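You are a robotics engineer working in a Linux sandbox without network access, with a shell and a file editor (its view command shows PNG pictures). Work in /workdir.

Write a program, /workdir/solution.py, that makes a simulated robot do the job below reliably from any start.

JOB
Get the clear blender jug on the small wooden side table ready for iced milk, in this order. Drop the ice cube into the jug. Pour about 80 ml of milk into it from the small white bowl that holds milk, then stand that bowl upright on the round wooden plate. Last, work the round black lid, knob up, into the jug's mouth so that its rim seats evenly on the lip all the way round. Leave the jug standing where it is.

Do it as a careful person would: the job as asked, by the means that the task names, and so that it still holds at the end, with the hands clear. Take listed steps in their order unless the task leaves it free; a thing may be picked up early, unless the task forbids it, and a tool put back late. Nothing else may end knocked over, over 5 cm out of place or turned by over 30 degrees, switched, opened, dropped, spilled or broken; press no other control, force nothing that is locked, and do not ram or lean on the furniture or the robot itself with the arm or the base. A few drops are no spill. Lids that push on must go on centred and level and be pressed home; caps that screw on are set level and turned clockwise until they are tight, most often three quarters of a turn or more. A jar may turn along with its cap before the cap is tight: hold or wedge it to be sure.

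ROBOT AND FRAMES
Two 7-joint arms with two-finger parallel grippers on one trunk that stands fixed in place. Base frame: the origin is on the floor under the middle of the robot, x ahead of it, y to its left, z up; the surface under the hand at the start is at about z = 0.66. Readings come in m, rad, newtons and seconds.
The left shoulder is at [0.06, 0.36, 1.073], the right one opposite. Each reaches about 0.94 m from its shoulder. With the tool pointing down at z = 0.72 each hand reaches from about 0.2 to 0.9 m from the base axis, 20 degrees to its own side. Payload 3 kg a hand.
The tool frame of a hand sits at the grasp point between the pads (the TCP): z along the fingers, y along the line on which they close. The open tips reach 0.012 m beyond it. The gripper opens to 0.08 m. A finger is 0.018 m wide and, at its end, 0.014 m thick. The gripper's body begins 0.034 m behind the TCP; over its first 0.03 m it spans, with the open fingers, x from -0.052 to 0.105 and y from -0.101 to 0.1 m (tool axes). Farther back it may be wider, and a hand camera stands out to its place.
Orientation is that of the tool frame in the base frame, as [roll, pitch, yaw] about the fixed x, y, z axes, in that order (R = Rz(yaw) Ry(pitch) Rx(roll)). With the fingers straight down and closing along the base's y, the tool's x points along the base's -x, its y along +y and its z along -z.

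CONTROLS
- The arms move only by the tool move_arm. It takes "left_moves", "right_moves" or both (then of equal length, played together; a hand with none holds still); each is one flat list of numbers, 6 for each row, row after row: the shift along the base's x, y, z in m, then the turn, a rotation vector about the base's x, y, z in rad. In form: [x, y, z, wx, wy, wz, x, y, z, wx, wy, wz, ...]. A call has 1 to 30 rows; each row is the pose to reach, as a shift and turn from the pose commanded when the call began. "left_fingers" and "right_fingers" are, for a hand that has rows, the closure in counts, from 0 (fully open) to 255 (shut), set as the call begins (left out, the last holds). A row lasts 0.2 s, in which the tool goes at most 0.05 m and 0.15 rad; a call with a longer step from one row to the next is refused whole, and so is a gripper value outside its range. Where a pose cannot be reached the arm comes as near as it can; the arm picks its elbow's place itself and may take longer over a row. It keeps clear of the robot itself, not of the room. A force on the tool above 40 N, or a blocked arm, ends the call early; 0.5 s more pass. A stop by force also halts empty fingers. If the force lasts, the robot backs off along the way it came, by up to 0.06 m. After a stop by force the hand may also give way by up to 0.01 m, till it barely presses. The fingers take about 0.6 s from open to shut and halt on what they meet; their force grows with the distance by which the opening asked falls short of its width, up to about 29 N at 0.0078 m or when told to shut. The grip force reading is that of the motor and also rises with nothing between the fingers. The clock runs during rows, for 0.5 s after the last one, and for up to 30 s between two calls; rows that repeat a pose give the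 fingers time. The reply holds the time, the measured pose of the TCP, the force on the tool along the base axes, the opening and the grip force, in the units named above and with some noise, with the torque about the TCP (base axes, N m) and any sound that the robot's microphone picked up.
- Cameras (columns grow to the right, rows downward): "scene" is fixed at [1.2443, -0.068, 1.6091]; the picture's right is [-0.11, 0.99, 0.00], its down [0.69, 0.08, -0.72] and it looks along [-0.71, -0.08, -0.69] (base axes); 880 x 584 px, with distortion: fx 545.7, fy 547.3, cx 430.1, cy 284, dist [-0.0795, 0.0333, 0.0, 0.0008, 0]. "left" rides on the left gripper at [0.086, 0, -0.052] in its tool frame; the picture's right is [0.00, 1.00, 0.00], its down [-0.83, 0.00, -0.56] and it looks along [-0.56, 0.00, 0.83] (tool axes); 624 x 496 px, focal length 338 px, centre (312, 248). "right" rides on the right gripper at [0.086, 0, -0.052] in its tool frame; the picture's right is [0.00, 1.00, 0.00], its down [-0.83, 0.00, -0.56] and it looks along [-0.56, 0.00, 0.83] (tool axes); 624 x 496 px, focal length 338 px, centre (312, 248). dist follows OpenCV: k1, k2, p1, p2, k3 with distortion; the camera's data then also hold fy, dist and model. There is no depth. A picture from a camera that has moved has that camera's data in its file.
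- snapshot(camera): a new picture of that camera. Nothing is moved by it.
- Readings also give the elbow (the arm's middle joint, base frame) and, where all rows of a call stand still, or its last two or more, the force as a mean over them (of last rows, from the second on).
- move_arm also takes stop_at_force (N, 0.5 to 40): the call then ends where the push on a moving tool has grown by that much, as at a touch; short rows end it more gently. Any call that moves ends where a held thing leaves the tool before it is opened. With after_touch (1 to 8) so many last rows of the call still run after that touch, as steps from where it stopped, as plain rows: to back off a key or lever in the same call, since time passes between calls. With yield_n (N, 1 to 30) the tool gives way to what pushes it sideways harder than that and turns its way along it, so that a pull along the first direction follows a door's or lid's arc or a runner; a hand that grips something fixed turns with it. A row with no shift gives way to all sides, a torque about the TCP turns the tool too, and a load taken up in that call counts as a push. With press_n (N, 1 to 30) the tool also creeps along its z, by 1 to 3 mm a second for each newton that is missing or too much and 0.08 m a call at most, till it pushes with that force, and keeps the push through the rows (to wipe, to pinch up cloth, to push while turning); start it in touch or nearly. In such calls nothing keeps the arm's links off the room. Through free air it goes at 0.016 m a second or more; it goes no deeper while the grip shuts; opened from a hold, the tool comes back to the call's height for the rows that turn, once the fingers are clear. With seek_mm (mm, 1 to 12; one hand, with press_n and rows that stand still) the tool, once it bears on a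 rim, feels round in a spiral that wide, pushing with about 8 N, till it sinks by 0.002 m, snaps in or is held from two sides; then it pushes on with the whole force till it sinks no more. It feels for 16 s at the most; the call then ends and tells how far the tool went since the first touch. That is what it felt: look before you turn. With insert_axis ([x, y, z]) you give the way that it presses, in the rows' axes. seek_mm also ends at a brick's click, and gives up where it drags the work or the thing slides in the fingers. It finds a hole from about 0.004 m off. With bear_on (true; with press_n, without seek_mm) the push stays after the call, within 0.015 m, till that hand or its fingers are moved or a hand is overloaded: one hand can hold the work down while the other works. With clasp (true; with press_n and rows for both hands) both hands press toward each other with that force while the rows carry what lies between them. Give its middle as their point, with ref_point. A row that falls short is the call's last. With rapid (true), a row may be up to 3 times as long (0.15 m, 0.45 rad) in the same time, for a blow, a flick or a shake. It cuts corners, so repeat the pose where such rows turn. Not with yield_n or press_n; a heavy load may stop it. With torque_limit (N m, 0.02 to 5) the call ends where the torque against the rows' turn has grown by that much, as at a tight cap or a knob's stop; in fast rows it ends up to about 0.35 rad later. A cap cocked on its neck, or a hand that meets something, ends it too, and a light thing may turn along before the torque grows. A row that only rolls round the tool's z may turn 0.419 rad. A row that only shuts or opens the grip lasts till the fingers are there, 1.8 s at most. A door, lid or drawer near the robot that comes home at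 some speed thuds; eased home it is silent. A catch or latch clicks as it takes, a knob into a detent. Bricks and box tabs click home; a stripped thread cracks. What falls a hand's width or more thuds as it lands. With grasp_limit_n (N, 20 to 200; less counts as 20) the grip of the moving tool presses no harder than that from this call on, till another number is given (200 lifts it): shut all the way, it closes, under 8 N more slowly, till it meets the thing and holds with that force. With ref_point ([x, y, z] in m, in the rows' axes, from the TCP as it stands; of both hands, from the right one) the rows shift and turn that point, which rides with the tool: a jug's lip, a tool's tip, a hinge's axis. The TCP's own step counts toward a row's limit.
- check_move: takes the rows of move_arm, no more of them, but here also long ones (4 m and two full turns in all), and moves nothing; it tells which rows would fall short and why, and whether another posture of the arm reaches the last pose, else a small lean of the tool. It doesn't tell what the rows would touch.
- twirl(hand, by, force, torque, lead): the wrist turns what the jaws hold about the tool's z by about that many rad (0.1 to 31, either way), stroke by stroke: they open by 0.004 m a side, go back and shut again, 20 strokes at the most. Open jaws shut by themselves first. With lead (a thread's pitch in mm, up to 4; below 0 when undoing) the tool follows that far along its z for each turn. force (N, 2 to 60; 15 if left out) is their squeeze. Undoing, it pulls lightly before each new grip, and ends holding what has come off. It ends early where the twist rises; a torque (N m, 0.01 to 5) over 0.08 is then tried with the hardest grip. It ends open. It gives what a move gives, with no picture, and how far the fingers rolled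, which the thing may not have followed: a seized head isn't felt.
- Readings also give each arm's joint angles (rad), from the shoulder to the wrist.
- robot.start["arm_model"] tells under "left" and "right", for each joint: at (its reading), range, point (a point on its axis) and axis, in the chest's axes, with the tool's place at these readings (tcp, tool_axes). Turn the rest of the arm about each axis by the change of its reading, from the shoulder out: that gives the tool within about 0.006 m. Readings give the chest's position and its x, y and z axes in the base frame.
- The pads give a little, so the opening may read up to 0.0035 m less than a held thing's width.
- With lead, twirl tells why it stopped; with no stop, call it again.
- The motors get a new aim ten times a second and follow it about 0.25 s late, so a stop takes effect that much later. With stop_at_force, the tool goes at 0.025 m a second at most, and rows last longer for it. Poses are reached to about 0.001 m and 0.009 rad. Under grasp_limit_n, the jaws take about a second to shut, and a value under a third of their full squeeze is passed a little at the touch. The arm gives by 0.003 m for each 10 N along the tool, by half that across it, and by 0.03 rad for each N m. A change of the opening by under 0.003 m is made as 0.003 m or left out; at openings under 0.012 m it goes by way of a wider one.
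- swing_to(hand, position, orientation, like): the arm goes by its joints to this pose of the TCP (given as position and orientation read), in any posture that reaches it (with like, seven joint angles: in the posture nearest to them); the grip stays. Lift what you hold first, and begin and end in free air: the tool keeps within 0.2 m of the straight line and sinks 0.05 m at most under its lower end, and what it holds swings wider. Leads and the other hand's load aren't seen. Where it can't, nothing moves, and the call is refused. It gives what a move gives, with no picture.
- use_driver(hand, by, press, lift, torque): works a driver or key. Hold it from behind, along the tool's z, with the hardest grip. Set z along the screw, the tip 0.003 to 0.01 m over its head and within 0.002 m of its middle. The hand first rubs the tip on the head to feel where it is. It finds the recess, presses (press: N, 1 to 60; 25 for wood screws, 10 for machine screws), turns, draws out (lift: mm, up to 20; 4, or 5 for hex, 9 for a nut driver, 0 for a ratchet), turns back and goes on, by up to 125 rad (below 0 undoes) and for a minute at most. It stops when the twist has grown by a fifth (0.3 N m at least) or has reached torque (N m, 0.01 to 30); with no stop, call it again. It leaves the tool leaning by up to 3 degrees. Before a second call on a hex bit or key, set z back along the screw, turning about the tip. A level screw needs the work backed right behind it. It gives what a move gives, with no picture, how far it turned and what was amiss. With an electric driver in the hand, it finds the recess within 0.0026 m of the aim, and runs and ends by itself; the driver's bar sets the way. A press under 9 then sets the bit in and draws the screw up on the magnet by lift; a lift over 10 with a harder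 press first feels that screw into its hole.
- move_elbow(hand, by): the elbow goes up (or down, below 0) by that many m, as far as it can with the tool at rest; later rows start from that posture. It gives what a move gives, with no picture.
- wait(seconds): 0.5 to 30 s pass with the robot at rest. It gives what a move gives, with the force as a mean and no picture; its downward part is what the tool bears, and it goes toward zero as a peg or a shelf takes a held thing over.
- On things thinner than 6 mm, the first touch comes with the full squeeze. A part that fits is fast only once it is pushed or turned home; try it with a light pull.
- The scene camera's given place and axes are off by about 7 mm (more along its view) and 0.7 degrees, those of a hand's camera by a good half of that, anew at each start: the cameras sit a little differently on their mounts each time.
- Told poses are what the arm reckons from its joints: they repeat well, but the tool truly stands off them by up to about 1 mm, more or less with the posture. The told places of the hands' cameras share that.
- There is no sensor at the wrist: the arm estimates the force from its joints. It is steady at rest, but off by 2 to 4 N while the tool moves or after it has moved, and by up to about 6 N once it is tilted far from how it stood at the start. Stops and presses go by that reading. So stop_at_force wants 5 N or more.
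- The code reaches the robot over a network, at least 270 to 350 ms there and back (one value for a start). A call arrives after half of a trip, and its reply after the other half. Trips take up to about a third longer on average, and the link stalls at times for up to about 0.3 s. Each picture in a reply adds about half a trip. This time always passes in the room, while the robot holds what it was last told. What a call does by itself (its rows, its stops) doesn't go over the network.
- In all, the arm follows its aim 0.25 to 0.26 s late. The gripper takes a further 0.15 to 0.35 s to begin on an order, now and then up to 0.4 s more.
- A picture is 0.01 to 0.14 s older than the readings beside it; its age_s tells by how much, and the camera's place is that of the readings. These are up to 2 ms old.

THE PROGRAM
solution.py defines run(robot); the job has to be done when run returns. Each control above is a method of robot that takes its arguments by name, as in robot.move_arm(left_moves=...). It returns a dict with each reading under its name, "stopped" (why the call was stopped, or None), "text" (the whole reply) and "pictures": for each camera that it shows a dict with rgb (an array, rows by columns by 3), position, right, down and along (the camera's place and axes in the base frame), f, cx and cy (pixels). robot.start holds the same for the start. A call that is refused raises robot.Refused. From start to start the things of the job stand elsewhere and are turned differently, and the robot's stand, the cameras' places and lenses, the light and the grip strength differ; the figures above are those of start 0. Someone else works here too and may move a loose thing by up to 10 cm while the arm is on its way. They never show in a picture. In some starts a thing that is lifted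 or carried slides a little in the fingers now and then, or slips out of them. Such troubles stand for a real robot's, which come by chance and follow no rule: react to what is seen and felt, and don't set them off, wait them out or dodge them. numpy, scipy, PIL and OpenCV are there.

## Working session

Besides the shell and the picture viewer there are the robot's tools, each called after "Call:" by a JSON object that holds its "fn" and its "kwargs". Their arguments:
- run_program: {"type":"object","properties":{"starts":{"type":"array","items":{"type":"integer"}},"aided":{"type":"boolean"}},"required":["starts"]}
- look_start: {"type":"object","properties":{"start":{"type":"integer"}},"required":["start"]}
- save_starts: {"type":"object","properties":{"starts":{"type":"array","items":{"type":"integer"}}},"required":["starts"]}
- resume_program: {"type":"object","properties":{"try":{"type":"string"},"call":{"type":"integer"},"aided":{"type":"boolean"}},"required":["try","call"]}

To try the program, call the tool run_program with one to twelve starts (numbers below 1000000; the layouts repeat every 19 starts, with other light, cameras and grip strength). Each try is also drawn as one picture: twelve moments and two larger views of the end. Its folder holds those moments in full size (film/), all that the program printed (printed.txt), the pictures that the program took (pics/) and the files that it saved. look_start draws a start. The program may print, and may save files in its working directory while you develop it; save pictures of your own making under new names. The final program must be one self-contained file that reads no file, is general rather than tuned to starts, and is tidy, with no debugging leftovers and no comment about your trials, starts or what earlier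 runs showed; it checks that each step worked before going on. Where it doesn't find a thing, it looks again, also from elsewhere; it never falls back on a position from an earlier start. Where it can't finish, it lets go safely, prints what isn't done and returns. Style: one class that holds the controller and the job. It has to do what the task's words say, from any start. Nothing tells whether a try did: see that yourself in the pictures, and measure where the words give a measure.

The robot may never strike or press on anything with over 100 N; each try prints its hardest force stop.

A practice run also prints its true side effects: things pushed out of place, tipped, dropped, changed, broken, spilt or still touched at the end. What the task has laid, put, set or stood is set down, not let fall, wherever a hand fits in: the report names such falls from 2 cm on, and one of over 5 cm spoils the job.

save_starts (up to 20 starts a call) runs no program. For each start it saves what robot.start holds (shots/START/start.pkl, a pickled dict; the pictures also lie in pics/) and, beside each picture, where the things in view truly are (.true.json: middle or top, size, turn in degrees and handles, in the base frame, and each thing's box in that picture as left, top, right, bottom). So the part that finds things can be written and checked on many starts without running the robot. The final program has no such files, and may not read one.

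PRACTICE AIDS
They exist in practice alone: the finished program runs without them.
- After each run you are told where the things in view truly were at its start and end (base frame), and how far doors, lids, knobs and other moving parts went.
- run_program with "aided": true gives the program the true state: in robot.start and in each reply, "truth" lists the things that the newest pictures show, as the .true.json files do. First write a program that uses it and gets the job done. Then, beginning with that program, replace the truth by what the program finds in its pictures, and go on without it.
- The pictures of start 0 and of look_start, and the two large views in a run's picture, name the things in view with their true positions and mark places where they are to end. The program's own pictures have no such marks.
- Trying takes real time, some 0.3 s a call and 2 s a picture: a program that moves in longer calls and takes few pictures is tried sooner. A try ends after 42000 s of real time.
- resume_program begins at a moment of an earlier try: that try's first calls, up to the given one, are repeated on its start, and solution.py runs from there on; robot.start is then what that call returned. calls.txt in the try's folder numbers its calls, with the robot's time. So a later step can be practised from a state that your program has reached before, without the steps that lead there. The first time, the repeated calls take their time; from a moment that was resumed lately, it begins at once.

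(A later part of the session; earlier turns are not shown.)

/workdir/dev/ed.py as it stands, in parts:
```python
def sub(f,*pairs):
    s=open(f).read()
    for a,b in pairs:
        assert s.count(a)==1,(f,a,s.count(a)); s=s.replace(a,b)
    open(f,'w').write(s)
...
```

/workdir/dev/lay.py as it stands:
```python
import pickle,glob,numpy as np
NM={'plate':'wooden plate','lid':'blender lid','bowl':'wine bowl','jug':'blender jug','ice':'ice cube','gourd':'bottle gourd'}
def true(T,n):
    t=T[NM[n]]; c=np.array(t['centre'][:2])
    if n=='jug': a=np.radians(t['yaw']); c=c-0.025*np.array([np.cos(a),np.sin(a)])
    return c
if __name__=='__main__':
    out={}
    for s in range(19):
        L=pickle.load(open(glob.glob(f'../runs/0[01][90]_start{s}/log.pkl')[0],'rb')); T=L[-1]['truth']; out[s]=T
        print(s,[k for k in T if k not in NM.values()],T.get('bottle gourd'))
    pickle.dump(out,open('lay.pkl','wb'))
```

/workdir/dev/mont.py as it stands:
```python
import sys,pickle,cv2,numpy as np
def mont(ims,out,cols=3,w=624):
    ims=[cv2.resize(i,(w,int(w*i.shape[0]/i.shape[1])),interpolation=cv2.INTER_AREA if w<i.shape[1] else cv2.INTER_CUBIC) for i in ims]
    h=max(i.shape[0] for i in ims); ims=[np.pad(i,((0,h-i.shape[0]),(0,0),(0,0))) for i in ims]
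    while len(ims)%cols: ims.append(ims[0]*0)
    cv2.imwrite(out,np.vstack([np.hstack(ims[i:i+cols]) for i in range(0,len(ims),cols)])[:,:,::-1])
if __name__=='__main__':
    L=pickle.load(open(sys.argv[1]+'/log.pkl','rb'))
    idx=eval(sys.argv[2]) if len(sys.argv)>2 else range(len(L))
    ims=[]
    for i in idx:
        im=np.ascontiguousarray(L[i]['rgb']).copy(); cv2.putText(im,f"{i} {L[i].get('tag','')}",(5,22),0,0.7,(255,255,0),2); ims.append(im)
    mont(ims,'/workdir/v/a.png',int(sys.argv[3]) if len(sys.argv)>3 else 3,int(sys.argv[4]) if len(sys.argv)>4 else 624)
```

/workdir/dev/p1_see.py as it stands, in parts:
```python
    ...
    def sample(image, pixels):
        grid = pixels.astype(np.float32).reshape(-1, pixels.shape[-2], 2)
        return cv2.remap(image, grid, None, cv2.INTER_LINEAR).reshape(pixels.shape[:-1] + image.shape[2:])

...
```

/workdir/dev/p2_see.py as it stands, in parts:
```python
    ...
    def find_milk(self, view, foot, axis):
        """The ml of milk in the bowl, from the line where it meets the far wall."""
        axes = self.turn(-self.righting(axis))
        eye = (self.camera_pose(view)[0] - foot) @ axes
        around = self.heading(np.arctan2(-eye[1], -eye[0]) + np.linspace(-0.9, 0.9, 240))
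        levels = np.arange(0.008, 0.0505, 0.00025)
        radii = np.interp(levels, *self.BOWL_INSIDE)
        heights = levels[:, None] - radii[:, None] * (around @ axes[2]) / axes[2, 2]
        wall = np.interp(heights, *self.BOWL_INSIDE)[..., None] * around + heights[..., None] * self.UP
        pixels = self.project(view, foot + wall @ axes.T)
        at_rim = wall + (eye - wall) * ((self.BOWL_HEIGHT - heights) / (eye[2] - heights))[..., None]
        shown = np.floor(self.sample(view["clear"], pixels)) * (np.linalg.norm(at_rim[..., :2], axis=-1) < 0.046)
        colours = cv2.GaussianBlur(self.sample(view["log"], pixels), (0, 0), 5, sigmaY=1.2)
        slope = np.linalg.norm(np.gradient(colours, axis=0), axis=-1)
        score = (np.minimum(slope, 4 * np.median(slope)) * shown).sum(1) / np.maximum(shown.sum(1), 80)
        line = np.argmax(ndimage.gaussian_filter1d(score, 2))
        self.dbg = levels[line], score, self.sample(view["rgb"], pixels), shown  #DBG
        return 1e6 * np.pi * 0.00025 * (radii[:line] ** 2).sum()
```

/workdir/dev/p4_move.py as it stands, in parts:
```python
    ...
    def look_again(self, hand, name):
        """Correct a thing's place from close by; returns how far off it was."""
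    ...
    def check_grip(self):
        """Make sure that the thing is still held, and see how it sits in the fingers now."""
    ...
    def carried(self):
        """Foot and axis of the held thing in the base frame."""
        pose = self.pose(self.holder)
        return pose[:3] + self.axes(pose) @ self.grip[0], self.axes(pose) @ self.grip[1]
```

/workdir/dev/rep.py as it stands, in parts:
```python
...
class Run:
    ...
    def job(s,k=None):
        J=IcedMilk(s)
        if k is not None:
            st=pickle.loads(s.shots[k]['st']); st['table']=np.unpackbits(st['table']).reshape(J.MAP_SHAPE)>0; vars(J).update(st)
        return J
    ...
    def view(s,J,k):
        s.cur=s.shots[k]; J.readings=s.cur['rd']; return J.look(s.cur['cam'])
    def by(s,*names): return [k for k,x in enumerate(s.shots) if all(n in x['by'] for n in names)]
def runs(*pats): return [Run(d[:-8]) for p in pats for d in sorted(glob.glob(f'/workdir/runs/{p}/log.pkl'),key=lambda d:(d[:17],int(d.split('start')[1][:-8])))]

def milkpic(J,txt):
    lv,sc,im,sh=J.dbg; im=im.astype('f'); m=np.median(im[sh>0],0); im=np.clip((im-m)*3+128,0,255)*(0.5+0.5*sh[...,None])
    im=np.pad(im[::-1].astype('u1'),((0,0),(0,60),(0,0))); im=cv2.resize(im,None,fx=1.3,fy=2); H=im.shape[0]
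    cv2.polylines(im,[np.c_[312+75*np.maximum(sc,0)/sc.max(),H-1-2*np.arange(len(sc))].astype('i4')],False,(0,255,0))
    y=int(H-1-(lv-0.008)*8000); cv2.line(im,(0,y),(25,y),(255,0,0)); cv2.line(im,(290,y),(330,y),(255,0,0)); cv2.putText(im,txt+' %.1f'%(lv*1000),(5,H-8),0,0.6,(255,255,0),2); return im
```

```bash
cd /workdir/dev && cat p4_move.py p5_job.py
```

```text
    # ------------------------------------------------------------------ moving

    def pose(self, hand):
        joints = self.readings[hand + "_joint angles"]
        axes = Rotation.from_euler("xyz", self.readings[hand + "_orientation"]).as_matrix()
        near_yaw = self.SIDE[hand] * (joints[6] - joints[0] - joints[2])
        return self.make_pose(self.readings[hand + "_position"], axes, near_yaw)

    def width(self, hand):
        return self.readings[hand + "_width"]

    def send(self, paths, **options):
        """One call of move_arm through these poses of each hand; returns why it stopped early, or None."""
        for hand, poses in paths.items():
            here = self.pose(hand)
            rows = [np.r_[pose[:3] - here[:3], self.turn_of(self.axes(pose) @ self.axes(here).T)] for pose in poses]
            options[hand + "_moves"] = np.ravel(rows).tolist()
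        self.readings = self.robot.move_arm(**options)
        return self.readings["stopped"]

    def follow(self, ways, pace=None):
        """Take the hands smoothly through their poses, and check that they arrive."""
        pace = pace or {"bowl": 0.7, None: 1.0}.get(self.held, 0.8)
        paths = {hand: [self.pose(hand), *poses] for hand, poses in ways.items()}
        rows = max(self.progress(path)[-1] for path in paths.values()) * np.pi / 2 / pace
        legs = int(np.ceil(rows / 28))
        ease = (1 - np.cos(np.linspace(0, np.pi, int(rows / legs) + 3)[1:])) / 2
        for leg in range(legs):
            stopped = self.send({hand: self.along(path, (leg + ease) / legs) for hand, path in paths.items()})
            if stopped:
                raise RuntimeError(f"a move was stopped: {stopped}")
        for hand, path in paths.items():
            if np.linalg.norm(self.pose(hand)[:3] - path[-1][:3]) > 0.012:
                raise RuntimeError(f"the {hand} hand fell short of its pose")

    def touch(self, hand, pose, step=0.005):
        """Go slowly to the pose; returns True where something is met on the way."""
        here = self.pose(hand)
        rows = min(30, int(np.linalg.norm(pose[:3] - here[:3]) / step) + 1)
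        return bool(self.send({hand: np.linspace(here, pose, rows + 1)[1:]}, stop_at_force=8))

    def stay(self, hand, rows, **options):
        self.readings = self.robot.move_arm(**{hand + "_moves": [0.0] * 6 * rows}, **options)

    def set_fingers(self, hand, opening):
        self.stay(hand, 1, **{hand + "_fingers": int(round(255 * (1 - opening / 0.08)))})

    def press(self, hand, force):
        """Push straight down with this force, then take the load off again."""
        self.stay(hand, 12, press_n=force, insert_axis=[0, 0, -1])
        self.send({hand: [self.shifted(self.pose(hand), 0.00027 * force * self.UP)] * 2})

    def rest(self, hand):
        """Put a hand out of the way at its own side, with the arm in its first resting posture."""
        here, pose = self.pose(hand), self.survey_pose(hand, *self.REST)
        if self.progress([here, pose])[-1] > 0.3:
            self.follow({hand: [self.raised(here), pose]})
        joints = self.readings[hand + "_joint angles"]
        like = self.rest_joints.setdefault(hand, list(joints))
        if np.abs(np.subtract(joints, like)).max() > 0.4:
            self.readings = self.robot.swing_to(hand=hand, position=list(self.readings[hand + "_position"]),
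                                                orientation=list(self.readings[hand + "_orientation"]), like=like)

    # ------------------------------------------------------------------ looking round

    def survey(self, wanted):
        """Find the things on the table, looking from more places as long as a wanted one is missing."""
        views = []
        for number, place in enumerate(self.SURVEY):
            self.follow({hand: [self.survey_pose(hand, *place)] for hand in self.HANDS})
            views += [self.look(hand) for hand in self.HANDS]
            if number >= self.SURVEY.index(self.REST):
                self.find_all(views, wanted)
                if all(name in self.things for name in wanted):
                    break
        for hand in self.HANDS:
            self.rest(hand)
        missing = [name for name in wanted if name not in self.things]
        if missing:
            raise RuntimeError("not found: " + ", ".join(missing))
        if not self.calibrated:
            for hand in self.HANDS:
                views += self.inspect_jug(hand)
            self.find_all(views, wanted)
        self.calibrated = self.jug_known = True

    def inspect_jug(self, hand):
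        """Close views into the jug, from opposite sides as far as the arm allows."""
        mouth = self.things["jug"] + self.JUG_HEIGHT * self.UP
        options = [self.option(hand, [self.viewpoint(mouth, distance, yaw + turn, slope)
                                      for turn in (-span * self.SIDE[hand], 0)], distance - 0.03 * span)
                   for yaw in self.YAWS for span in (2.9, 1.6, 0.8) for distance, slope in ((0.21, 1.3), (0.28, 1.0))]
        plan, views = self.choose(options, self.hand_shape("lid"), ()), []
        self.rest(self.OTHER[hand])
        for pose in plan[1] if plan else ():
            self.follow({hand: [pose]})
            views.append(self.look(hand))
        return views

    def look_again(self, hand, name):
        """Correct a thing's place from close by; returns how far off it was."""
        view, before = self.look(hand), self.things[name]
        near = self.map_distance(before) < 0.04
        if name == "ice":
            foot, _ = self.map_peak(np.prod(self.ice_map(view), 0) * near)
            foot, turn, share = self.fit_ice([view], foot)
            self.turns[name] = turn
        else:
            foot, _ = self.map_peak(self.round_map(view, name)[0] * near)
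            foot, share, _ = self.fit_standing(view, self.OUTLINES[name][-1:], foot)
        print(f"saw {name} {foot.round(4)} off {(foot - before).round(4)} share {share:.2f}")  #DBG
        if share < 0.4:
            self.jug_known &= name != "jug"
            raise RuntimeError(f"the {name} is not where it was seen")
        self.things[name] = np.r_[foot[:2], self.top]
        return self.things[name] - before

    def holding(self):
        _, least, most = self.OPENINGS[self.held]
        return least <= self.width(self.holder) <= most

    def check_grip(self):
        """Make sure that the thing is still held, and see how it sits in the fingers now."""
        if not self.holding():
            raise RuntimeError(f"the {self.held} is not in the fingers")
        if self.held == "ice":
            return None
        view, pose = self.look(self.holder), self.pose(self.holder)
        fits = [self.fit_held(view, pose, self.slide * (1, 0, 1, 0, 1) + (0, 0, further, 0, 0))
                for further in (0, 0.004, 0.008, 0.012)]
        share, self.slide, foot, axes = self.fit_held(view, pose, max(fits, key=lambda fit: fit[0])[1])
        self.grip = self.grip_at(pose, foot, axes[:, 2])
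        print(f"grip {self.held} {(self.slide * [1e3, 1e3, 1e3, 57, 57]).round(1)} share {share:.2f} w {self.width(self.holder)}")  #DBG
        if share < 0.3:
            raise RuntimeError(f"the {self.held} has slid in the fingers")
        return view

    def carried(self):
        """Foot and axis of the held thing in the base frame."""
        pose = self.pose(self.holder)
        return pose[:3] + self.axes(pose) @ self.grip[0], self.axes(pose) @ self.grip[1]

    # ------------------------------------------------------------------ handling things

    def pick(self, name, targets):
        """Take a thing from the table, looking at it again just before the fingers get to it."""
        for _ in range(5):
            plan = self.plan_grasp(name, targets)
            if plan is None:
                raise RuntimeError(f"no hand can get at the {name}")
            hand, poses = plan
            self.rest(self.OTHER[hand])
            self.set_fingers(hand, self.OPENINGS[name][0])
            self.follow({hand: self.way(hand, poses[:-1])})
            shift = self.look_again(hand, name)
            if np.linalg.norm(shift) > 0.008:
                continue
            poses = [self.shifted(pose, shift) for pose in poses]
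            self.follow({hand: [self.backed(poses[-1], 0.033)]})
            if self.touch(hand, poses[-1]):
                raise RuntimeError(f"the fingers met something on the way to the {name}")
            self.set_fingers(hand, 0)
            self.held, self.holder, self.slide = name, hand, np.zeros(5)
            self.grip = self.first_grip = self.grip_at(poses[-1], self.things[name])
            print(f"pick {name} {hand} {np.degrees(poses[-1][3:]).round()} w {self.width(hand)}")  #DBG
            self.check_grip()
            if name == "bowl" and self.width(hand) > 0.0032:
                # The pads do not lie flush on the wall: go on round the rim, the way that the bowl has turned.
                self.things[name][:2] = self.carried()[0][:2]
                onward = np.interp(self.width(hand), (0.0026, 0.0048, 0.0062), (0, 0.17, 0.36))
                self.let_go()
                self.turns[name] -= onward * np.sign(self.grip[0][0] * self.grip[0][1])
                continue
            lifted = poses[-2::-1] if name == "ice" else [self.shifted(poses[-1], 0.015 * self.UP)]
            self.follow({hand: lifted}, 0.3)
            self.check_grip()
            return
        raise RuntimeError(f"no firm hold on the {name}")

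    def let_go(self):
        hand, name, self.held = self.holder, self.held, None
        self.set_fingers(hand, self.OPENINGS[name][0])
        self.turns[name] = self.wrap(self.pose(hand)[3], np.pi / 2)
        self.follow({hand: [self.backed(self.pose(hand), 0.05)]}, 0.4)

    def bring(self, name, *targets):
        """Carry a thing to above the first target; returns the poses that deliver it.

        Where the hand that can take it does not reach the target, it changes hands by way of the table.
        """
        for _ in range(5):
            if self.held is None:
                self.pick(name, targets)
            hand, target = self.holder, targets[0]
            plan = self.plan_delivery(name, target, hand, self.grip)
            if plan is None:
                self.put(name, self.plan_spot((hand, self.OTHER[hand])))
                continue
            poses = plan[1]
            above = self.raised(poses[0])
            in_sight = target in self.things and name != "lid"
            if in_sight:
                above[:2] = self.things[target][:2]
                if self.trace(hand, [above], self.hand_shape(name, self.grip), self.obstacles((name,))) < self.LEAST_ROOM:
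                    above = self.raised(poses[0])
            print(f"bring {name} {target} {hand} {np.degrees(poses[-1][3:]).round()} t {self.readings['clock']}")  #DBG
            self.follow({hand: [self.raised(self.pose(hand)), above]})
            self.check_grip()
            shift = self.look_again(hand, target) if in_sight else np.zeros(3)
            if np.linalg.norm(shift) < 0.012:
                return [self.shifted(pose, shift) for pose in poses]
        raise RuntimeError(f"the {name} could not be brought to its place")

    def put(self, name, target):
        """Set a thing down gently on the plate or at a free spot."""
        yaw = self.bring(name, target)[-1][3]
        hand, seat = self.holder, self.seat(target)
        self.follow({hand: self.way(hand, [self.upright(self.grip, seat + 0.03 * self.UP, yaw)])})
        self.check_grip()
        self.follow({hand: [self.upright(self.grip, seat + 0.012 * self.UP, yaw)]}, 0.3)
        self.touch(hand, self.upright(self.grip, seat - 0.004 * self.UP, yaw), 0.0015)
        self.check_grip()
        foot, _ = self.carried()
        print(f"put {name} {foot.round(4)} {self.readings['stopped']} F {self.readings[hand + '_contact_force']}")  #DBG
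        if foot[2] > seat[2] + 0.006:
            raise RuntimeError(f"the {name} met something above its place")
        self.things[name] = np.r_[foot[:2], seat[2]]
        self.let_go()

    def free_hands(self):
        """Set down what is still held, and take both hands out of the way."""
        if self.held and self.holding():
            self.put(self.held, self.plan_spot((self.holder,)))
        elif self.held:
            self.let_go()
        for hand in self.HANDS:
            self.rest(hand)

    # ------------------------------------------------------------------ the job

    def drop_ice(self):
        poses = self.bring("ice", "jug")
        hand = self.holder
        self.follow({hand: [self.raised(poses[0]), self.shifted(poses[0], 0.045 * self.UP)]})
        self.look(hand)  #DBG
        if self.touch(hand, poses[0]):
            raise RuntimeError("the hand met something at the jug's mouth")
        self.check_grip()
        self.let_go()
        del self.things["ice"]
        self.look(hand)  #DBG
        self.follow({hand: [self.raised(poses[0])]})
        self.look(hand)  #DBG

    def measure_milk(self):
        """How many ml the held bowl holds, once the milk has settled."""
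        self.readings = self.robot.wait(seconds=1.5)
        return self.find_milk(self.check_grip(), *self.carried())

    def pour_milk(self):
        """Tip the bowl as far as leaves the right amount in it; measure, and add to it if it was too little."""
        yaw = self.bring("bowl", "jug", "plate")[0][3]
        hand, error = self.holder, -10.0
        for _ in range(5):
            self.follow({hand: [self.pouring(self.grip, yaw, 0)]})
            left = self.measure_milk()
            if self.milk_at_first is None:
                self.milk_at_first = left
            else:
                error = left - aim
            print(f"milk {left:.1f} poured {self.milk_at_first - left:.1f}")  #DBG
            if self.milk_at_first - left > self.MILK_ML - 6:
                return
            aim = self.milk_at_first - self.MILK_ML - error
            tilt = np.radians(np.interp(aim, (0, 8, 20, 35, 48, 67, 87, 112), (65, 52, 45, 40, 35, 30, 25, 20)))
            poses = [self.pouring(self.grip, yaw, angle) for angle in np.linspace(0, tilt, 9)]
            self.follow({hand: poses}, 0.5)
            self.readings = self.robot.wait(seconds=4)
            self.look(hand)  #DBG
            self.follow({hand: poses[::-1]}, 0.5)
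        raise RuntimeError("too little milk comes out")

    def stand_bowl(self):
        self.put("bowl", "plate")
        self.look(self.holder)  #DBG

    def seat_lid(self):
        self.turns.pop("lid", None)
        grip = self.grip_at(np.r_[0.0425 * self.UP, 0, 0, 0], np.zeros(3))
        first = self.plan_grasp("lid", ("jug",))[0]
        hand, poses = self.plan_delivery("lid", "jug", first, grip) or self.plan_delivery("lid", "jug", self.OTHER[first], grip)
        self.rest(self.OTHER[hand])
        self.set_fingers(hand, 0)
        self.follow({hand: self.way(hand, [self.raised(poses[0])])})
        self.look_again(hand, "jug")
        self.follow({hand: [self.shifted(poses[0], 0.02 * self.UP)]})
        self.look_again(hand, "jug")
        yaw = self.bring("lid", "jug")[0][3]
        hand, seat = self.holder, self.seat("jug")
        for shift in [np.zeros(3), *(0.005 * self.heading(np.arange(6) * np.pi / 3))]:
            self.follow({hand: [self.upright(self.grip, seat + shift + 0.019 * self.UP, yaw)]})
            self.touch(hand, self.upright(self.grip, seat + shift - 0.003 * self.UP, yaw), 0.001)
            gap = self.carried()[0][2] - seat[2]
            print(f"lid gap {gap:.4f} at {self.pose(hand).round(4)} F {self.readings[hand + '_contact_force']}")  #DBG
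            if gap < 0.004:
                break
            self.follow({hand: [self.upright(self.grip, seat + shift + 0.019 * self.UP, yaw)]})
        self.press(hand, 30)
        print(f"pressed {self.pose(hand).round(4)} F {self.readings[hand + '_contact_force']}")  #DBG
        self.let_go()
        self.look(hand)  #DBG

    def work(self):
        steps = [("the ice cube is not in the jug", self.drop_ice, ("ice", "jug", "bowl", "plate", "lid")),
                 ("the milk is not poured", self.pour_milk, ("jug", "bowl", "plate", "lid")),
                 ("the bowl is not on the plate", self.stand_bowl, ("jug", "bowl", "plate", "lid")),
                 ("the lid is not seated", self.seat_lid, ("jug", "lid"))]
        troubles, surveyed = 0, False
        while steps and troubles < 4:
            _, step, wanted = steps[0]
            try:
                if not surveyed:
                    if troubles:
                        self.free_hands()
                    self.survey(wanted)
                    surveyed = True
                step()
                steps, troubles = steps[1:], 0
            except (RuntimeError, self.robot.Refused) as trouble:
                print("Trying again:", trouble)
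                troubles, surveyed = troubles + 1, False
        self.free_hands()
        for lack, _, _ in steps:
            print("Not done:", lack)


def run(robot):
    IcedMilk(robot).work()
```

```bash
cd /workdir/dev && cat rep.py mk.py tap.py ed.py t_milk.py; cat t_plan.py; ls ../runs
```

```text
"""load logged runs and rebuild the job's state at any snapshot"""
import pickle,glob,sys,time,numpy as np,mk
from lay import *
from mont import mont
exec(compile(mk.source(),'src','exec'))
np.set_printoptions(suppress=True,linewidth=200)
class Run:
    def __init__(s,d):
        s.d=d if '/' in d else '/workdir/runs/'+d; s.L=pickle.load(open(s.d+'/log.pkl','rb')); s.start=s.L[0][2]
        fs=[f for f in sorted(glob.glob(s.d+'/pics/*.png')) if '/000_' not in f]; s.shots=[]; rd=s.start; T={}
        fs=fs[len(fs)-sum(e[0]=='snapshot' for e in s.L):]
        for e in s.L:
            t=e[2].get('truth') or []
            T={**T,**{x['name']:x for x in (t['things'] if isinstance(t,dict) else t)}}
            if 'left_position' in e[2]: rd=e[2]
            if e[0]=='snapshot': s.shots.append(dict(cam=e[1]['camera'],rep=e[2],rd=rd,T=T,st=e[3],f=fs[len(s.shots)],by=e[4] if len(e)>4 else ''))
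    def job(s,k=None):
        J=IcedMilk(s)
        if k is not None:
            st=pickle.loads(s.shots[k]['st']); st['table']=np.unpackbits(st['table']).reshape(J.MAP_SHAPE)>0; vars(J).update(st)
        return J
    def snapshot(s,camera): return {'pictures':{camera:dict(s.cur['rep']['pictures'][camera],rgb=cv2.imread(s.cur['f'])[:,:,::-1].copy())}}
    def view(s,J,k):
        s.cur=s.shots[k]; J.readings=s.cur['rd']; return J.look(s.cur['cam'])
    def by(s,*names): return [k for k,x in enumerate(s.shots) if all(n in x['by'] for n in names)]
def runs(*pats): return [Run(d[:-8]) for p in pats for d in sorted(glob.glob(f'/workdir/runs/{p}/log.pkl'),key=lambda d:(d[:17],int(d.split('start')[1][:-8])))]

def milkpic(J,txt):
    lv,sc,im,sh=J.dbg; im=im.astype('f'); m=np.median(im[sh>0],0); im=np.clip((im-m)*3+128,0,255)*(0.5+0.5*sh[...,None])
    im=np.pad(im[::-1].astype('u1'),((0,0),(0,60),(0,0))); im=cv2.resize(im,None,fx=1.3,fy=2); H=im.shape[0]
    cv2.polylines(im,[np.c_[312+75*np.maximum(sc,0)/sc.max(),H-1-2*np.arange(len(sc))].astype('i4')],False,(0,255,0))
    y=int(H-1-(lv-0.008)*8000); cv2.line(im,(0,y),(25,y),(255,0,0)); cv2.line(im,(290,y),(330,y),(255,0,0)); cv2.putText(im,txt+' %.1f'%(lv*1000),(5,H-8),0,0.6,(255,255,0),2); return im
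"""mk.py final | dev [extra.py]"""
import sys,os
os.chdir('/workdir/dev')
def source(): return ''.join(open(f).read() for f in ('p0_head.py','p1_see.py','p2_see.py','p3_plan.py','p4_move.py','p5_job.py'))
if __name__=='__main__':
    s=source()
    if sys.argv[1]=='final': s=''.join(l for l in s.splitlines(True) if '#DBG' not in l)
    else: s+=open('tap.py').read()+''.join(open(f).read() for f in sys.argv[2:])
    compile(s,'solution.py','exec'); open('../solution.py','w').write(s); print(len(s.splitlines()),'lines')


import pickle, time, sys
np.set_printoptions(suppress=True)
class Tap:
    def __init__(s, robot):
        s.r = robot; s.start = robot.start; s.Refused = robot.Refused; s.log = [("start", {}, s.slim(robot.start))]; s.job = None
    def slim(s, rep):
        rep = dict(rep); rep["pictures"] = {c: {k: v for k, v in p.items() if k != "rgb"} for c, p in rep.get("pictures", {}).items()}; return rep
    def state(s):
        return pickle.dumps({k: (np.packbits(v) if k == "table" else v) for k, v in vars(s.job).items() if k not in ("robot", "readings", "dbg", "models", "views")})
    def __getattr__(s, n):
        def call(**kw):
            st = s.state(); f = sys._getframe(1); by = []
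            while f: by.append(f.f_code.co_name + (":" + str(f.f_locals["name"]) if "name" in f.f_locals else "")); f = f.f_back
            try: rep = getattr(s.r, n)(**kw)
            except s.Refused as e:
                s.log.append((n, kw, {"refused": str(e)}, st)); raise
            s.log.append((n, kw, s.slim(rep), st, by)); return rep
        return call
def run(robot):
    t = Tap(robot); t.job = IcedMilk(t)
    try: MAIN(t.job)
    finally: pickle.dump(t.log, open("log.pkl", "wb")); print("clock", t.job.readings["clock"], "cpu %.0f" % time.process_time())
def MAIN(job): job.work()
def sub(f,*pairs):
    s=open(f).read()
    for a,b in pairs:
        assert s.count(a)==1,(f,a,s.count(a)); s=s.replace(a,b)
    open(f,'w').write(s)
def method(f,name,text):
    import re
    s=open(f).read(); a=s.index('    def '+name+'('); m=re.search(r'\n\n(    def |    @|    # ---|\ndef |$)',s[a:])
    open(f,'w').write(s[:a]+text.strip('\n')+s[a+m.start():])
from t_cal import *
from mont import mont
D=pickle.load(open('cal.pkl','rb'))
L0=pickle.load(open('../runs/009_start0/log.pkl','rb'))
J=new(); V=[J.make_view(p['cam'],p) for p in L0[:7]]; J.table=J.find_table(V); J.TOPS=1e-4
J.calibrate({n:J.find_round(V,n) for n in J.OUTLINES}); print(J.mounts['left'].round(4))
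L=pickle.load(open('../runs/005_start0/log.pkl','rb')); L2=pickle.load(open('../runs/002_start0/log.pkl','rb'))
def tool(p): r=p['read']; return np.array(r['left_position']),Rotation.from_euler('xyz',r['left_orientation']).as_matrix()
p0,R0=tool(L[2]); rel=(R0.T@(np.array([0.709,0.147,0.66])-p0),R0.T)
ims=[]
for k,p in enumerate([L2[1],L2[2]]+L[:19]):
    v=J.make_view('left',p); tp,tR=tool(p)
    foot,ax=(np.array([0.709,0.147,0.66]),np.eye(3)) if k<4 else (tp+tR@rel[0],tR@rel[1])
    c=foot+ax[:,2]*0.04
    def po(x): T=J.turn(ax@[x[3],x[4],0]); return c+x[:3]+T@(foot-c),T@ax
    x,sh,e=J.fit(v,J.OUTLINES['bowl'],po,[0.005]*3+[0.1]*2,(16,8,4,2)); foot,ax=po(x)
    if k>=4: rel=(tR.T@(foot-tp),tR.T@ax)
    cam,_=J.camera_pose(v); a0=np.arctan2(*((foot-cam)@ax)[1::-1])
    z=np.arange(0.056,0.008,-0.00025); r=np.interp(z,[0.008,0.0255,0.0527,0.056],[0.020,0.0389,0.0493,0.0506])
    P=r[:,None,None]*J.heading(a0+np.radians(np.arange(-120,120,0.5)))+z[:,None,None]*J.UP
    im=J.sample(v['rgb'],J.project(v,foot+P@ax.T)).astype('f'); m=np.median(im); im=np.clip((im-m)*2.5+128,0,255).astype('u1')
    for zz in range(10,56,5): y=int((56-zz)*4); cv2.line(im,(0,y),(14,y),(255,0,0)); cv2.putText(im,str(zz),(15,y+4),0,0.35,(255,255,0))
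    cv2.putText(im,p['tag'],(50,180),0,0.6,(255,255,0),2)
    print(p['tag'],round(sh,2),foot.round(4),np.degrees(ax[:2,2]).round(1))
    if p['tag'] not in('shut','lift','w15','u15','w20','w30'): ims.append(im)
mont(ims,'../v/a.png',3,480)
"""kinematic mock: runs the job's logic with true places"""
import pickle,sys,time,numpy as np,mk
from lay import *
exec(compile(mk.source(),'src','exec'))
LAY=pickle.load(open('lay.pkl','rb'))
class Mock:
    class Refused(Exception): pass
    def __init__(s,n): s.start=pickle.load(open(f'../shots/{n}/start.pkl','rb')); s.r=dict(s.start); s.calls=0; s.drift=0; s.bowl=0; s.near=9
    def move_arm(s,**kw):
        J=s.J; r=s.r=dict(s.r); s.calls+=1
        for h in J.HANDS:
            if h+'_moves' not in kw: continue
            rows=np.reshape(kw[h+'_moves'],(-1,6)); assert len(rows)<=30
            d=np.diff(np.vstack([np.zeros(6),rows]),axis=0); assert np.linalg.norm(d[:,:3],axis=1).max()<=0.05 and np.linalg.norm(d[:,3:],axis=1).max()<=0.15,d
            q=np.array(r[h+'_joint angles']); p0,R0,_,_=J.arm(h,q)
            for row in rows:
                for _ in range(3):
                    p,R,P,A=J.arm(h,q); e=np.r_[p0+row[:3]-p,J.turn_of(J.turn(row[3:])@R0@R.T)]; M=np.hstack([np.cross(A,p-P),A])
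                    q=np.clip(q+M@np.linalg.solve(M.T@M+1e-5*np.eye(6),e),*J.models[h]['range'].T)
                o=J.OTHER[h]; p2,_,P2,_=J.arm(o,np.array(r[o+'_joint angles']))
                pts=lambda p,P:np.vstack([np.linspace(P[1],P[3],6),np.linspace(P[3],P[5],6),np.linspace(P[6],p,4),[P[1]-[0,0,0.15]]])
                if o+'_moves' not in kw: s.near=min(s.near,np.linalg.norm(pts(p,P)[:,None]-pts(p2,P2),axis=-1).min())
            r[h+'_joint angles']=list(q); r[h+'_position']=list(p); r[h+'_orientation']=list(Rotation.from_matrix(R).as_euler('xyz'))
            if h+'_fingers' in kw: r[h+'_width']=0.08*(1-kw[h+'_fingers']/255)
        r['clock']+=0.2*len(rows)+0.9; s.bowl+=(0.2*len(rows)+0.9)*(J.held=='bowl'); return r
    def wait(s,seconds): s.r['clock']+=seconds; s.bowl+=seconds; return s.r
    def swing_to(s,hand,position,orientation,like): s.r=dict(s.r); s.r[hand+'_joint angles']=like; s.drift+=1; return s.r
class Sim(IcedMilk):
    def look(s,c): return None
    def find_all(s,v,w):
        T=s.T; s.things={n:np.r_[true(T,n),0.66] for n in NM}; s.turns={n:np.radians(T[NM[n]]['yaw']) for n in('jug','ice')}; s.turns['ice']=s.wrap(s.turns['ice'],np.pi/2)
        P=np.array(list(s.things.values())); Rr=np.array([s.BODIES[n][0][0] for n in s.things])[:,None]
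        lo=(((P-Rr).min(0)[:2]-0.02-s.MAP_CORNER)/s.CELL).astype(int); hi=(((P+Rr).max(0)[:2]+0.02-s.MAP_CORNER)/s.CELL).astype(int)
        s.table=np.zeros(s.MAP_SHAPE,bool); s.table[lo[0]:hi[0],lo[1]:hi[1]]=1
        if s.rng:
            for n in('ice','bowl','lid'):
                for _ in range(30):
                    p=s.things[n]+s.rng.uniform(0.04,0.1)*s.heading(s.rng.uniform(0,6.3)); O=s.obstacles((n,)); r=s.BODIES[n][0][0]; c=(p[:2]-s.MAP_CORNER)/s.CELL
                    if (np.linalg.norm(O[:,:2]-p[:2],axis=1)-O[:,2]).min()>r+0.015 and (c-r/s.CELL>lo).all() and (c+r/s.CELL<hi).all(): s.things[n]=p; break
    def look_again(s,h,n): return np.zeros(3)
    def holding(s): return True
    def check_grip(s): pass
    def measure_milk(s): s.robot.wait(3); return 118 if s.milk_at_first is None else 40
if __name__=='__main__':
  import builtins
  for n in eval(sys.argv[1]):
    m=Mock(n%19); J=m.J=Sim(m); J.T=LAY[n%19]; J.rng=np.random.default_rng(n) if n>18 else None; out=[]; t=time.time()
    print=lambda *a:out.append(' '.join(map(str,a)))
    J.work(); print=builtins.print
    import re
    txt=' | '.join(re.sub(r' [wt] [0-9.]+$|np.float64|(?<=\.\d\d)\d+|\.(?=[ \]])','',o).replace('right','R').replace('left','L') for o in out if o.split()[0] in(('pick','bring','Trying','Not') if n<19 else ('Trying','Not')))
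    print(n,re.sub(' +',' ',txt).replace('bring ','').replace('pick ','^'),'T%.0f B%.0f sw%d near %.2f cpu%.1f'%(m.r['clock'],m.bowl,m.drift,m.near,time.time()-t))
002_start0
003_start0
004_start0
005_start0
006_start0
007_start0
008_start0
009_start0
009_start1
009_start2
009_start3
009_start4
009_start5
009_start6
009_start7
009_start8
009_start9
010_start10
010_start11
010_start12
010_start13
010_start14
010_start15
010_start16
010_start17
010_start18
011_start0
012_start0
012_start1
012_start4
013_start0
014_start0
014_start1
015_start0
015_start12
015_start5
015_start9
```

```bash
cd /workdir/dev && cat > t_m2.py <<'E'
from rep import *
ims=[];D=[]
for R in runs(*sys.argv[1:]):
    for k in R.by('measure_milk'):
        J=R.job(k); v=R.view(J,k); J.look=lambda c,v=v:v
        try: J.check_grip()
        except RuntimeError as e: print(e)
        ml=J.find_milk(v,*J.carried()); ims.append(milkpic(J,'%s %.0f'%(R.d[-7:].strip('_start'),ml))); D.append((R.d,k,J.dbg))
pickle.dump(D,open('milk.pkl','wb'))
mont(ims,'../v/a.png',5,390)
E
python3 t_m2.py "015*"
```

```text
Traceback (most recent call last):
  File "/workdir/dev/t_m2.py", line 6, in <module>
    try: J.check_grip()
         ~~~~~~~~~~~~^^
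  File "src", line 823, in check_grip
TypeError: can't multiply sequence by non-int of type 'NoneType'
```

View /workdir/v/a.png

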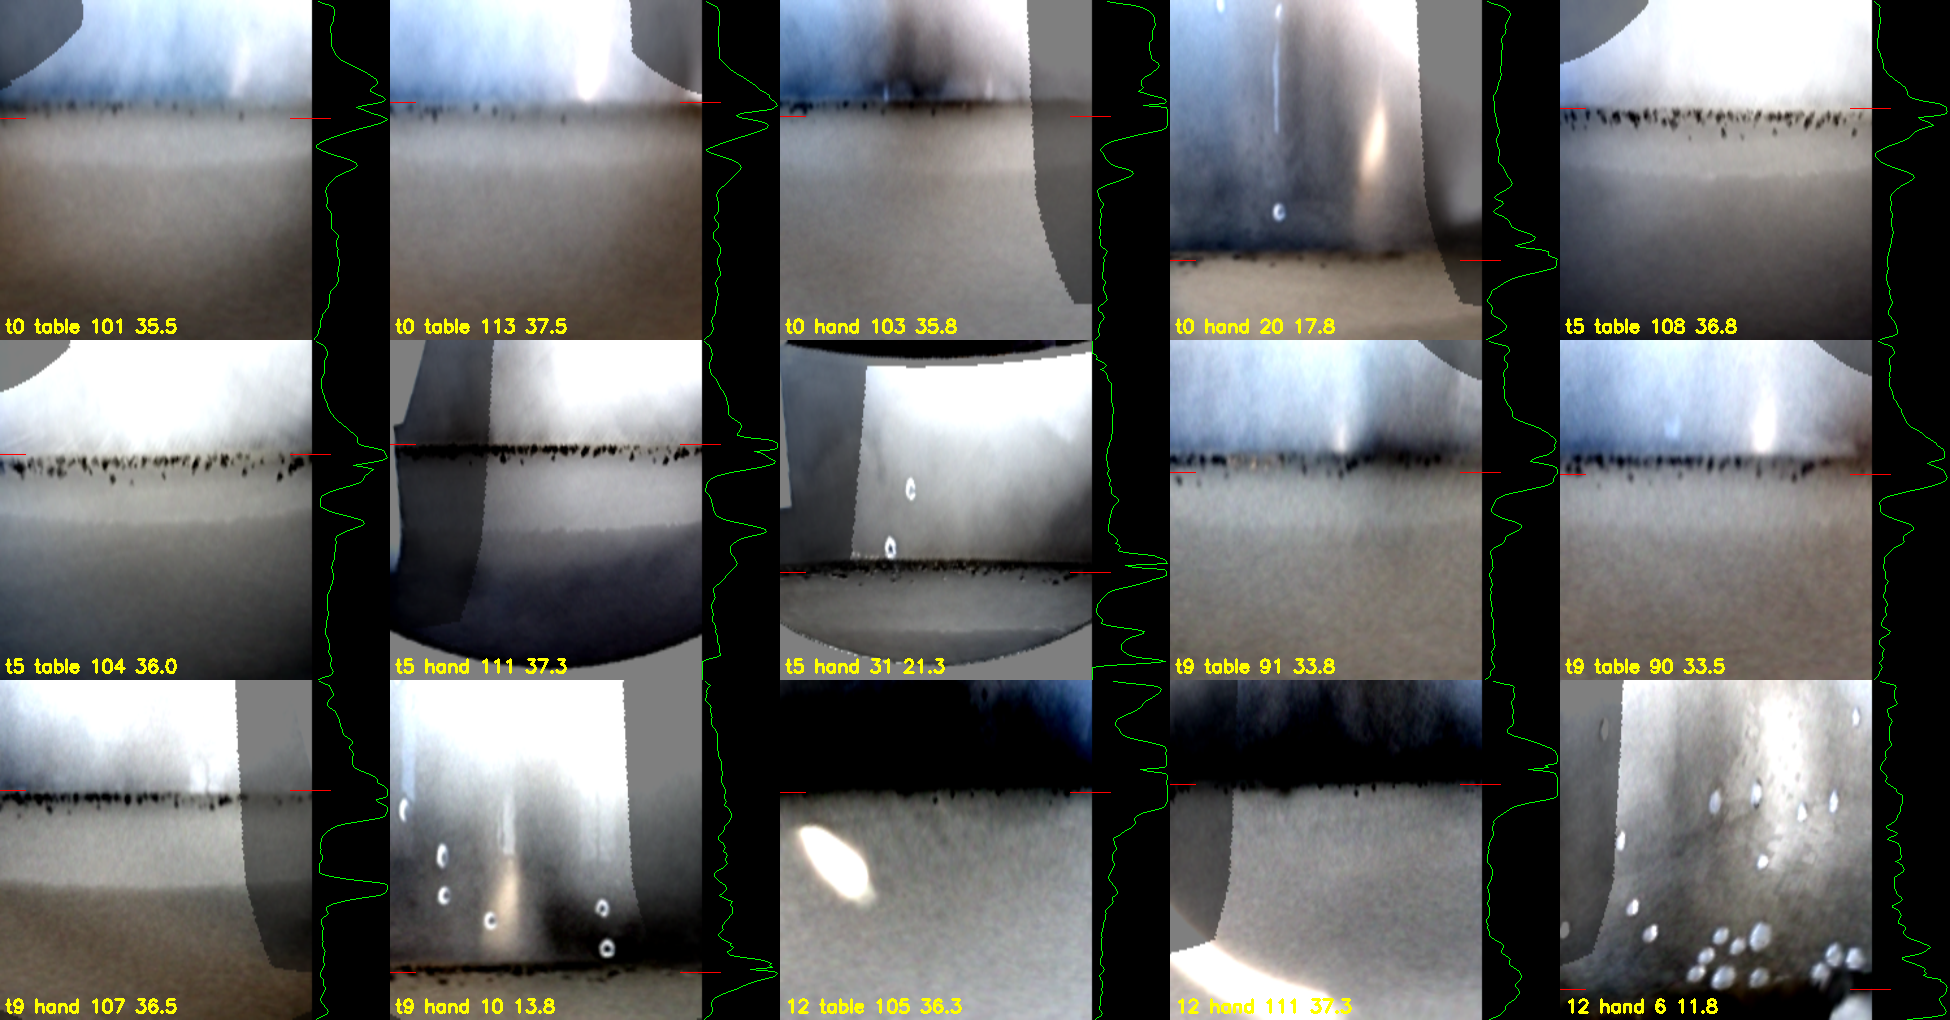

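```bash
cd /workdir/dev && cat slides.py && python3 - <<'E'
from ed import *
sub('p2_see.py',('''        colours = cv2.GaussianBlur(self.sample(view["log"], pixels), (0, 0), 5, sigmaY=1.2)
        slope = np.linalg.norm(np.gradient(colours, axis=0), axis=-1)
        score = (np.minimum(slope, 4 * np.median(slope)) * shown).sum(1) / np.maximum(shown.sum(1), 80)
        line = np.argmax(ndimage.gaussian_filter1d(score, 2))
''','''        darker = ndimage.gaussian_filter(self.sample(view["log"], pixels).mean(-1), (3.5, 6), order=(2, 0))
        score = (np.tanh(darker / 0.004) * shown).sum(1) / np.maximum(shown.sum(1), 80)
        line = np.argmax(score[:-12]) + 4
'''),('''from the line where it meets the far wall."""''','''from the dark seam of bubbles just under its edge on the far wall."""'''))
E
cat > t_m2.py <<'E'
from rep import *
ims=[];D=[]
import builtins
for R in runs(*sys.argv[1:]):
    slide=fg=None
    for k,x in enumerate(R.shots):
        if 'look_again:bowl' in x['by']:
            J=R.job(k); v=R.view(J,k); J.look=lambda c,v=v:v; print=lambda *a:0
            try: J.look_again(x['cam'],'bowl')
            except RuntimeError: continue
            ml=J.find_milk(v,J.things['bowl'],J.UP); tag='table'; fg=None
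        elif 'check_grip' in x['by']:
            J=R.job(k)
            if J.held!='bowl': continue
            v=R.view(J,k); J.look=lambda c,v=v:v
            if J.slide is None:
                if fg is None: fg,slide=J.grip,np.zeros(5)
                J.first_grip,J.slide=fg,slide
            try: J.check_grip()
            except RuntimeError as e: builtins.print(e); continue
            slide=J.slide
            if 'measure_milk' not in x['by']: continue
            ml=J.find_milk(v,*J.carried()); tag='hand'
        else: continue
        ims.append(milkpic(J,'%s %s %.0f s%.2f'%(R.d.split('start')[1],tag,ml,J.dbg[1][:-12].max()))); D.append((R.d,k,J.dbg))
pickle.dump(D,open('milk.pkl','wb'))
mont(ims,'../v/a.png',5,390)
E
python3 t_m2.py "015*"
```

```text
from rep import *
for R in runs(*sys.argv[1].split(',')):
    print(R.d[-14:]); J=R.job(); last=None
    for i,e in enumerate(R.L[1:]):
        st=pickle.loads(e[3]); r=e[2]
        if st['held'] not in sys.argv[2].split(','): last=None; continue
        if 'left_position' not in r: continue
        T={x['name']:x for x in (r['truth']['things'] if isinstance(r['truth'],dict) else r['truth'])}
        if NM[st['held']] not in T: continue
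        t=T[NM[st['held']]]; J.readings=r; h=st['holder']; c=J.grip_at(J.pose(h),np.array(t['centre']))[0]*1000
        if last is None or np.linalg.norm(c-last)>1.8: print('  ',i,r['clock'],e[0],'/'.join(e[4][1:4]),c.round(1),'tilt',t['tilt'],'w',J.width(h),r[h+'_grasp_force'],'z %.3f'%J.pose(h)[2]); last=c
saw bowl [0.7081 0.1467 0.6581] off [ 0.0006  0.0001 -0.0013] share 0.82
saw bowl [0.7086 0.1468 0.6586] off [-0.0011 -0.     -0.0007] share 0.82
grip bowl [ 2.3  2.   2.4  0.6 -1.3] share 0.70 w 0.0026
grip bowl [ 2.5  1.7  6.9  0.5 -2.4] share 0.68 w 0.0026
grip bowl [ 2.9  1.8  6.1  0.1 -2.7] share 0.70 w 0.0026
grip bowl [ 2.   0.4 10.7  1.6 -3.9] share 0.69 w 0.0026
grip bowl [ 2.7  1.8  6.7  0.5 -2.7] share 0.69 w 0.0026
grip bowl [ 3.3  1.9  5.3  0.1 -2.4] share 0.69 w 0.0026
grip bowl [ 2.8  1.9  9.4  0.4 -3.3] share 0.70 w 0.0026
grip bowl [ 3.3  1.5 13.6 -0.7 -4.5] share 0.71 w 0.0022
saw bowl [0.4898 0.2247 0.658 ] off [ 0.0001  0.0004 -0.0015] share 0.83
saw bowl [0.4885 0.2225 0.6579] off [-0.0014 -0.0036 -0.0016] share 0.84
saw bowl [0.4928 0.222  0.6578] off [ 0.0039 -0.0017 -0.0018] share 0.83
saw bowl [0.4924 0.2193 0.6581] off [-0.     -0.0036 -0.0015] share 0.83
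grip bowl [-6.6 -3.1 -1.6  1.2  2.4] share 0.62 w 0.0034
grip bowl [-8.3 -3.4  4.5 -1.1  5.5] share 0.67 w 0.0027
grip bowl [-8.2 -3.1  4.3 -0.6  5.3] share 0.68 w 0.0027
grip bowl [-7.6 -3.6 15.1  1.4 10.7] share 0.71 w 0.0023
grip bowl [-8.  -3.5 14.8  0.1 11. ] share 0.71 w 0.0023
grip bowl [-3.9 -3.3  8.5  5.  12. ] share 0.63 w 0.0021
saw bowl [0.6773 0.1757 0.6588] off [ 0.0008 -0.0003 -0.0009] share 0.83
saw bowl [0.6783 0.176  0.6586] off [-0.0001 -0.0007 -0.0011] share 0.83
grip bowl [ 2.9  1.3  0.5  0.3 -0.9] share 0.54 w 0.0026
grip bowl [ 2.5  1.6  1.2  0.5 -1.2] share 0.56 w 0.0026
grip bowl [ 2.7  1.3  0.5  0.3 -0.9] share 0.57 w 0.0026
grip bowl [ 2.9  1.7  0.6  0.3 -0.9] share 0.56 w 0.0026
grip bowl [ 3.2  0.8  1.1  0.3 -1.2] share 0.57 w 0.0026
grip bowl [ 2.7  1.1  0.6  0.3 -1.2] share 0.56 w 0.0026
grip bowl [ 2.9  0.8 -0.2  0.2 -0.6] share 0.56 w 0.0026
grip bowl [ 3.   1.2  0.9  0.6 -1.1] share 0.55 w 0.0026
saw bowl [ 0.42   -0.2922  0.6601] off [-0.0007 -0.0018  0.0004] share 0.83
grip bowl [ 3.7 -3.5 -0.1 -1.9 -2. ] share 0.53 w 0.0027
grip bowl [ 5.5 -3.6  9.3  0.4 -4.8] share 0.68 w 0.0025
grip bowl [ 3.9 -4.  10.2 -0.5 -4. ] share 0.64 w 0.0025
grip bowl [ 5.4 -3.3  8.9 -1.8 -4.4] share 0.66 w 0.0023
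grip bowl [ 5.5 -2.9 10.4 -1.1 -4.9] share 0.61 w 0.0022
grip bowl [ 5.5 -3.4 10.6 -3.4 -5. ] share 0.61 w 0.0022
grip bowl [ 5.6 -3.  12.2 -3.5 -5.7] share 0.63 w 0.0022
```

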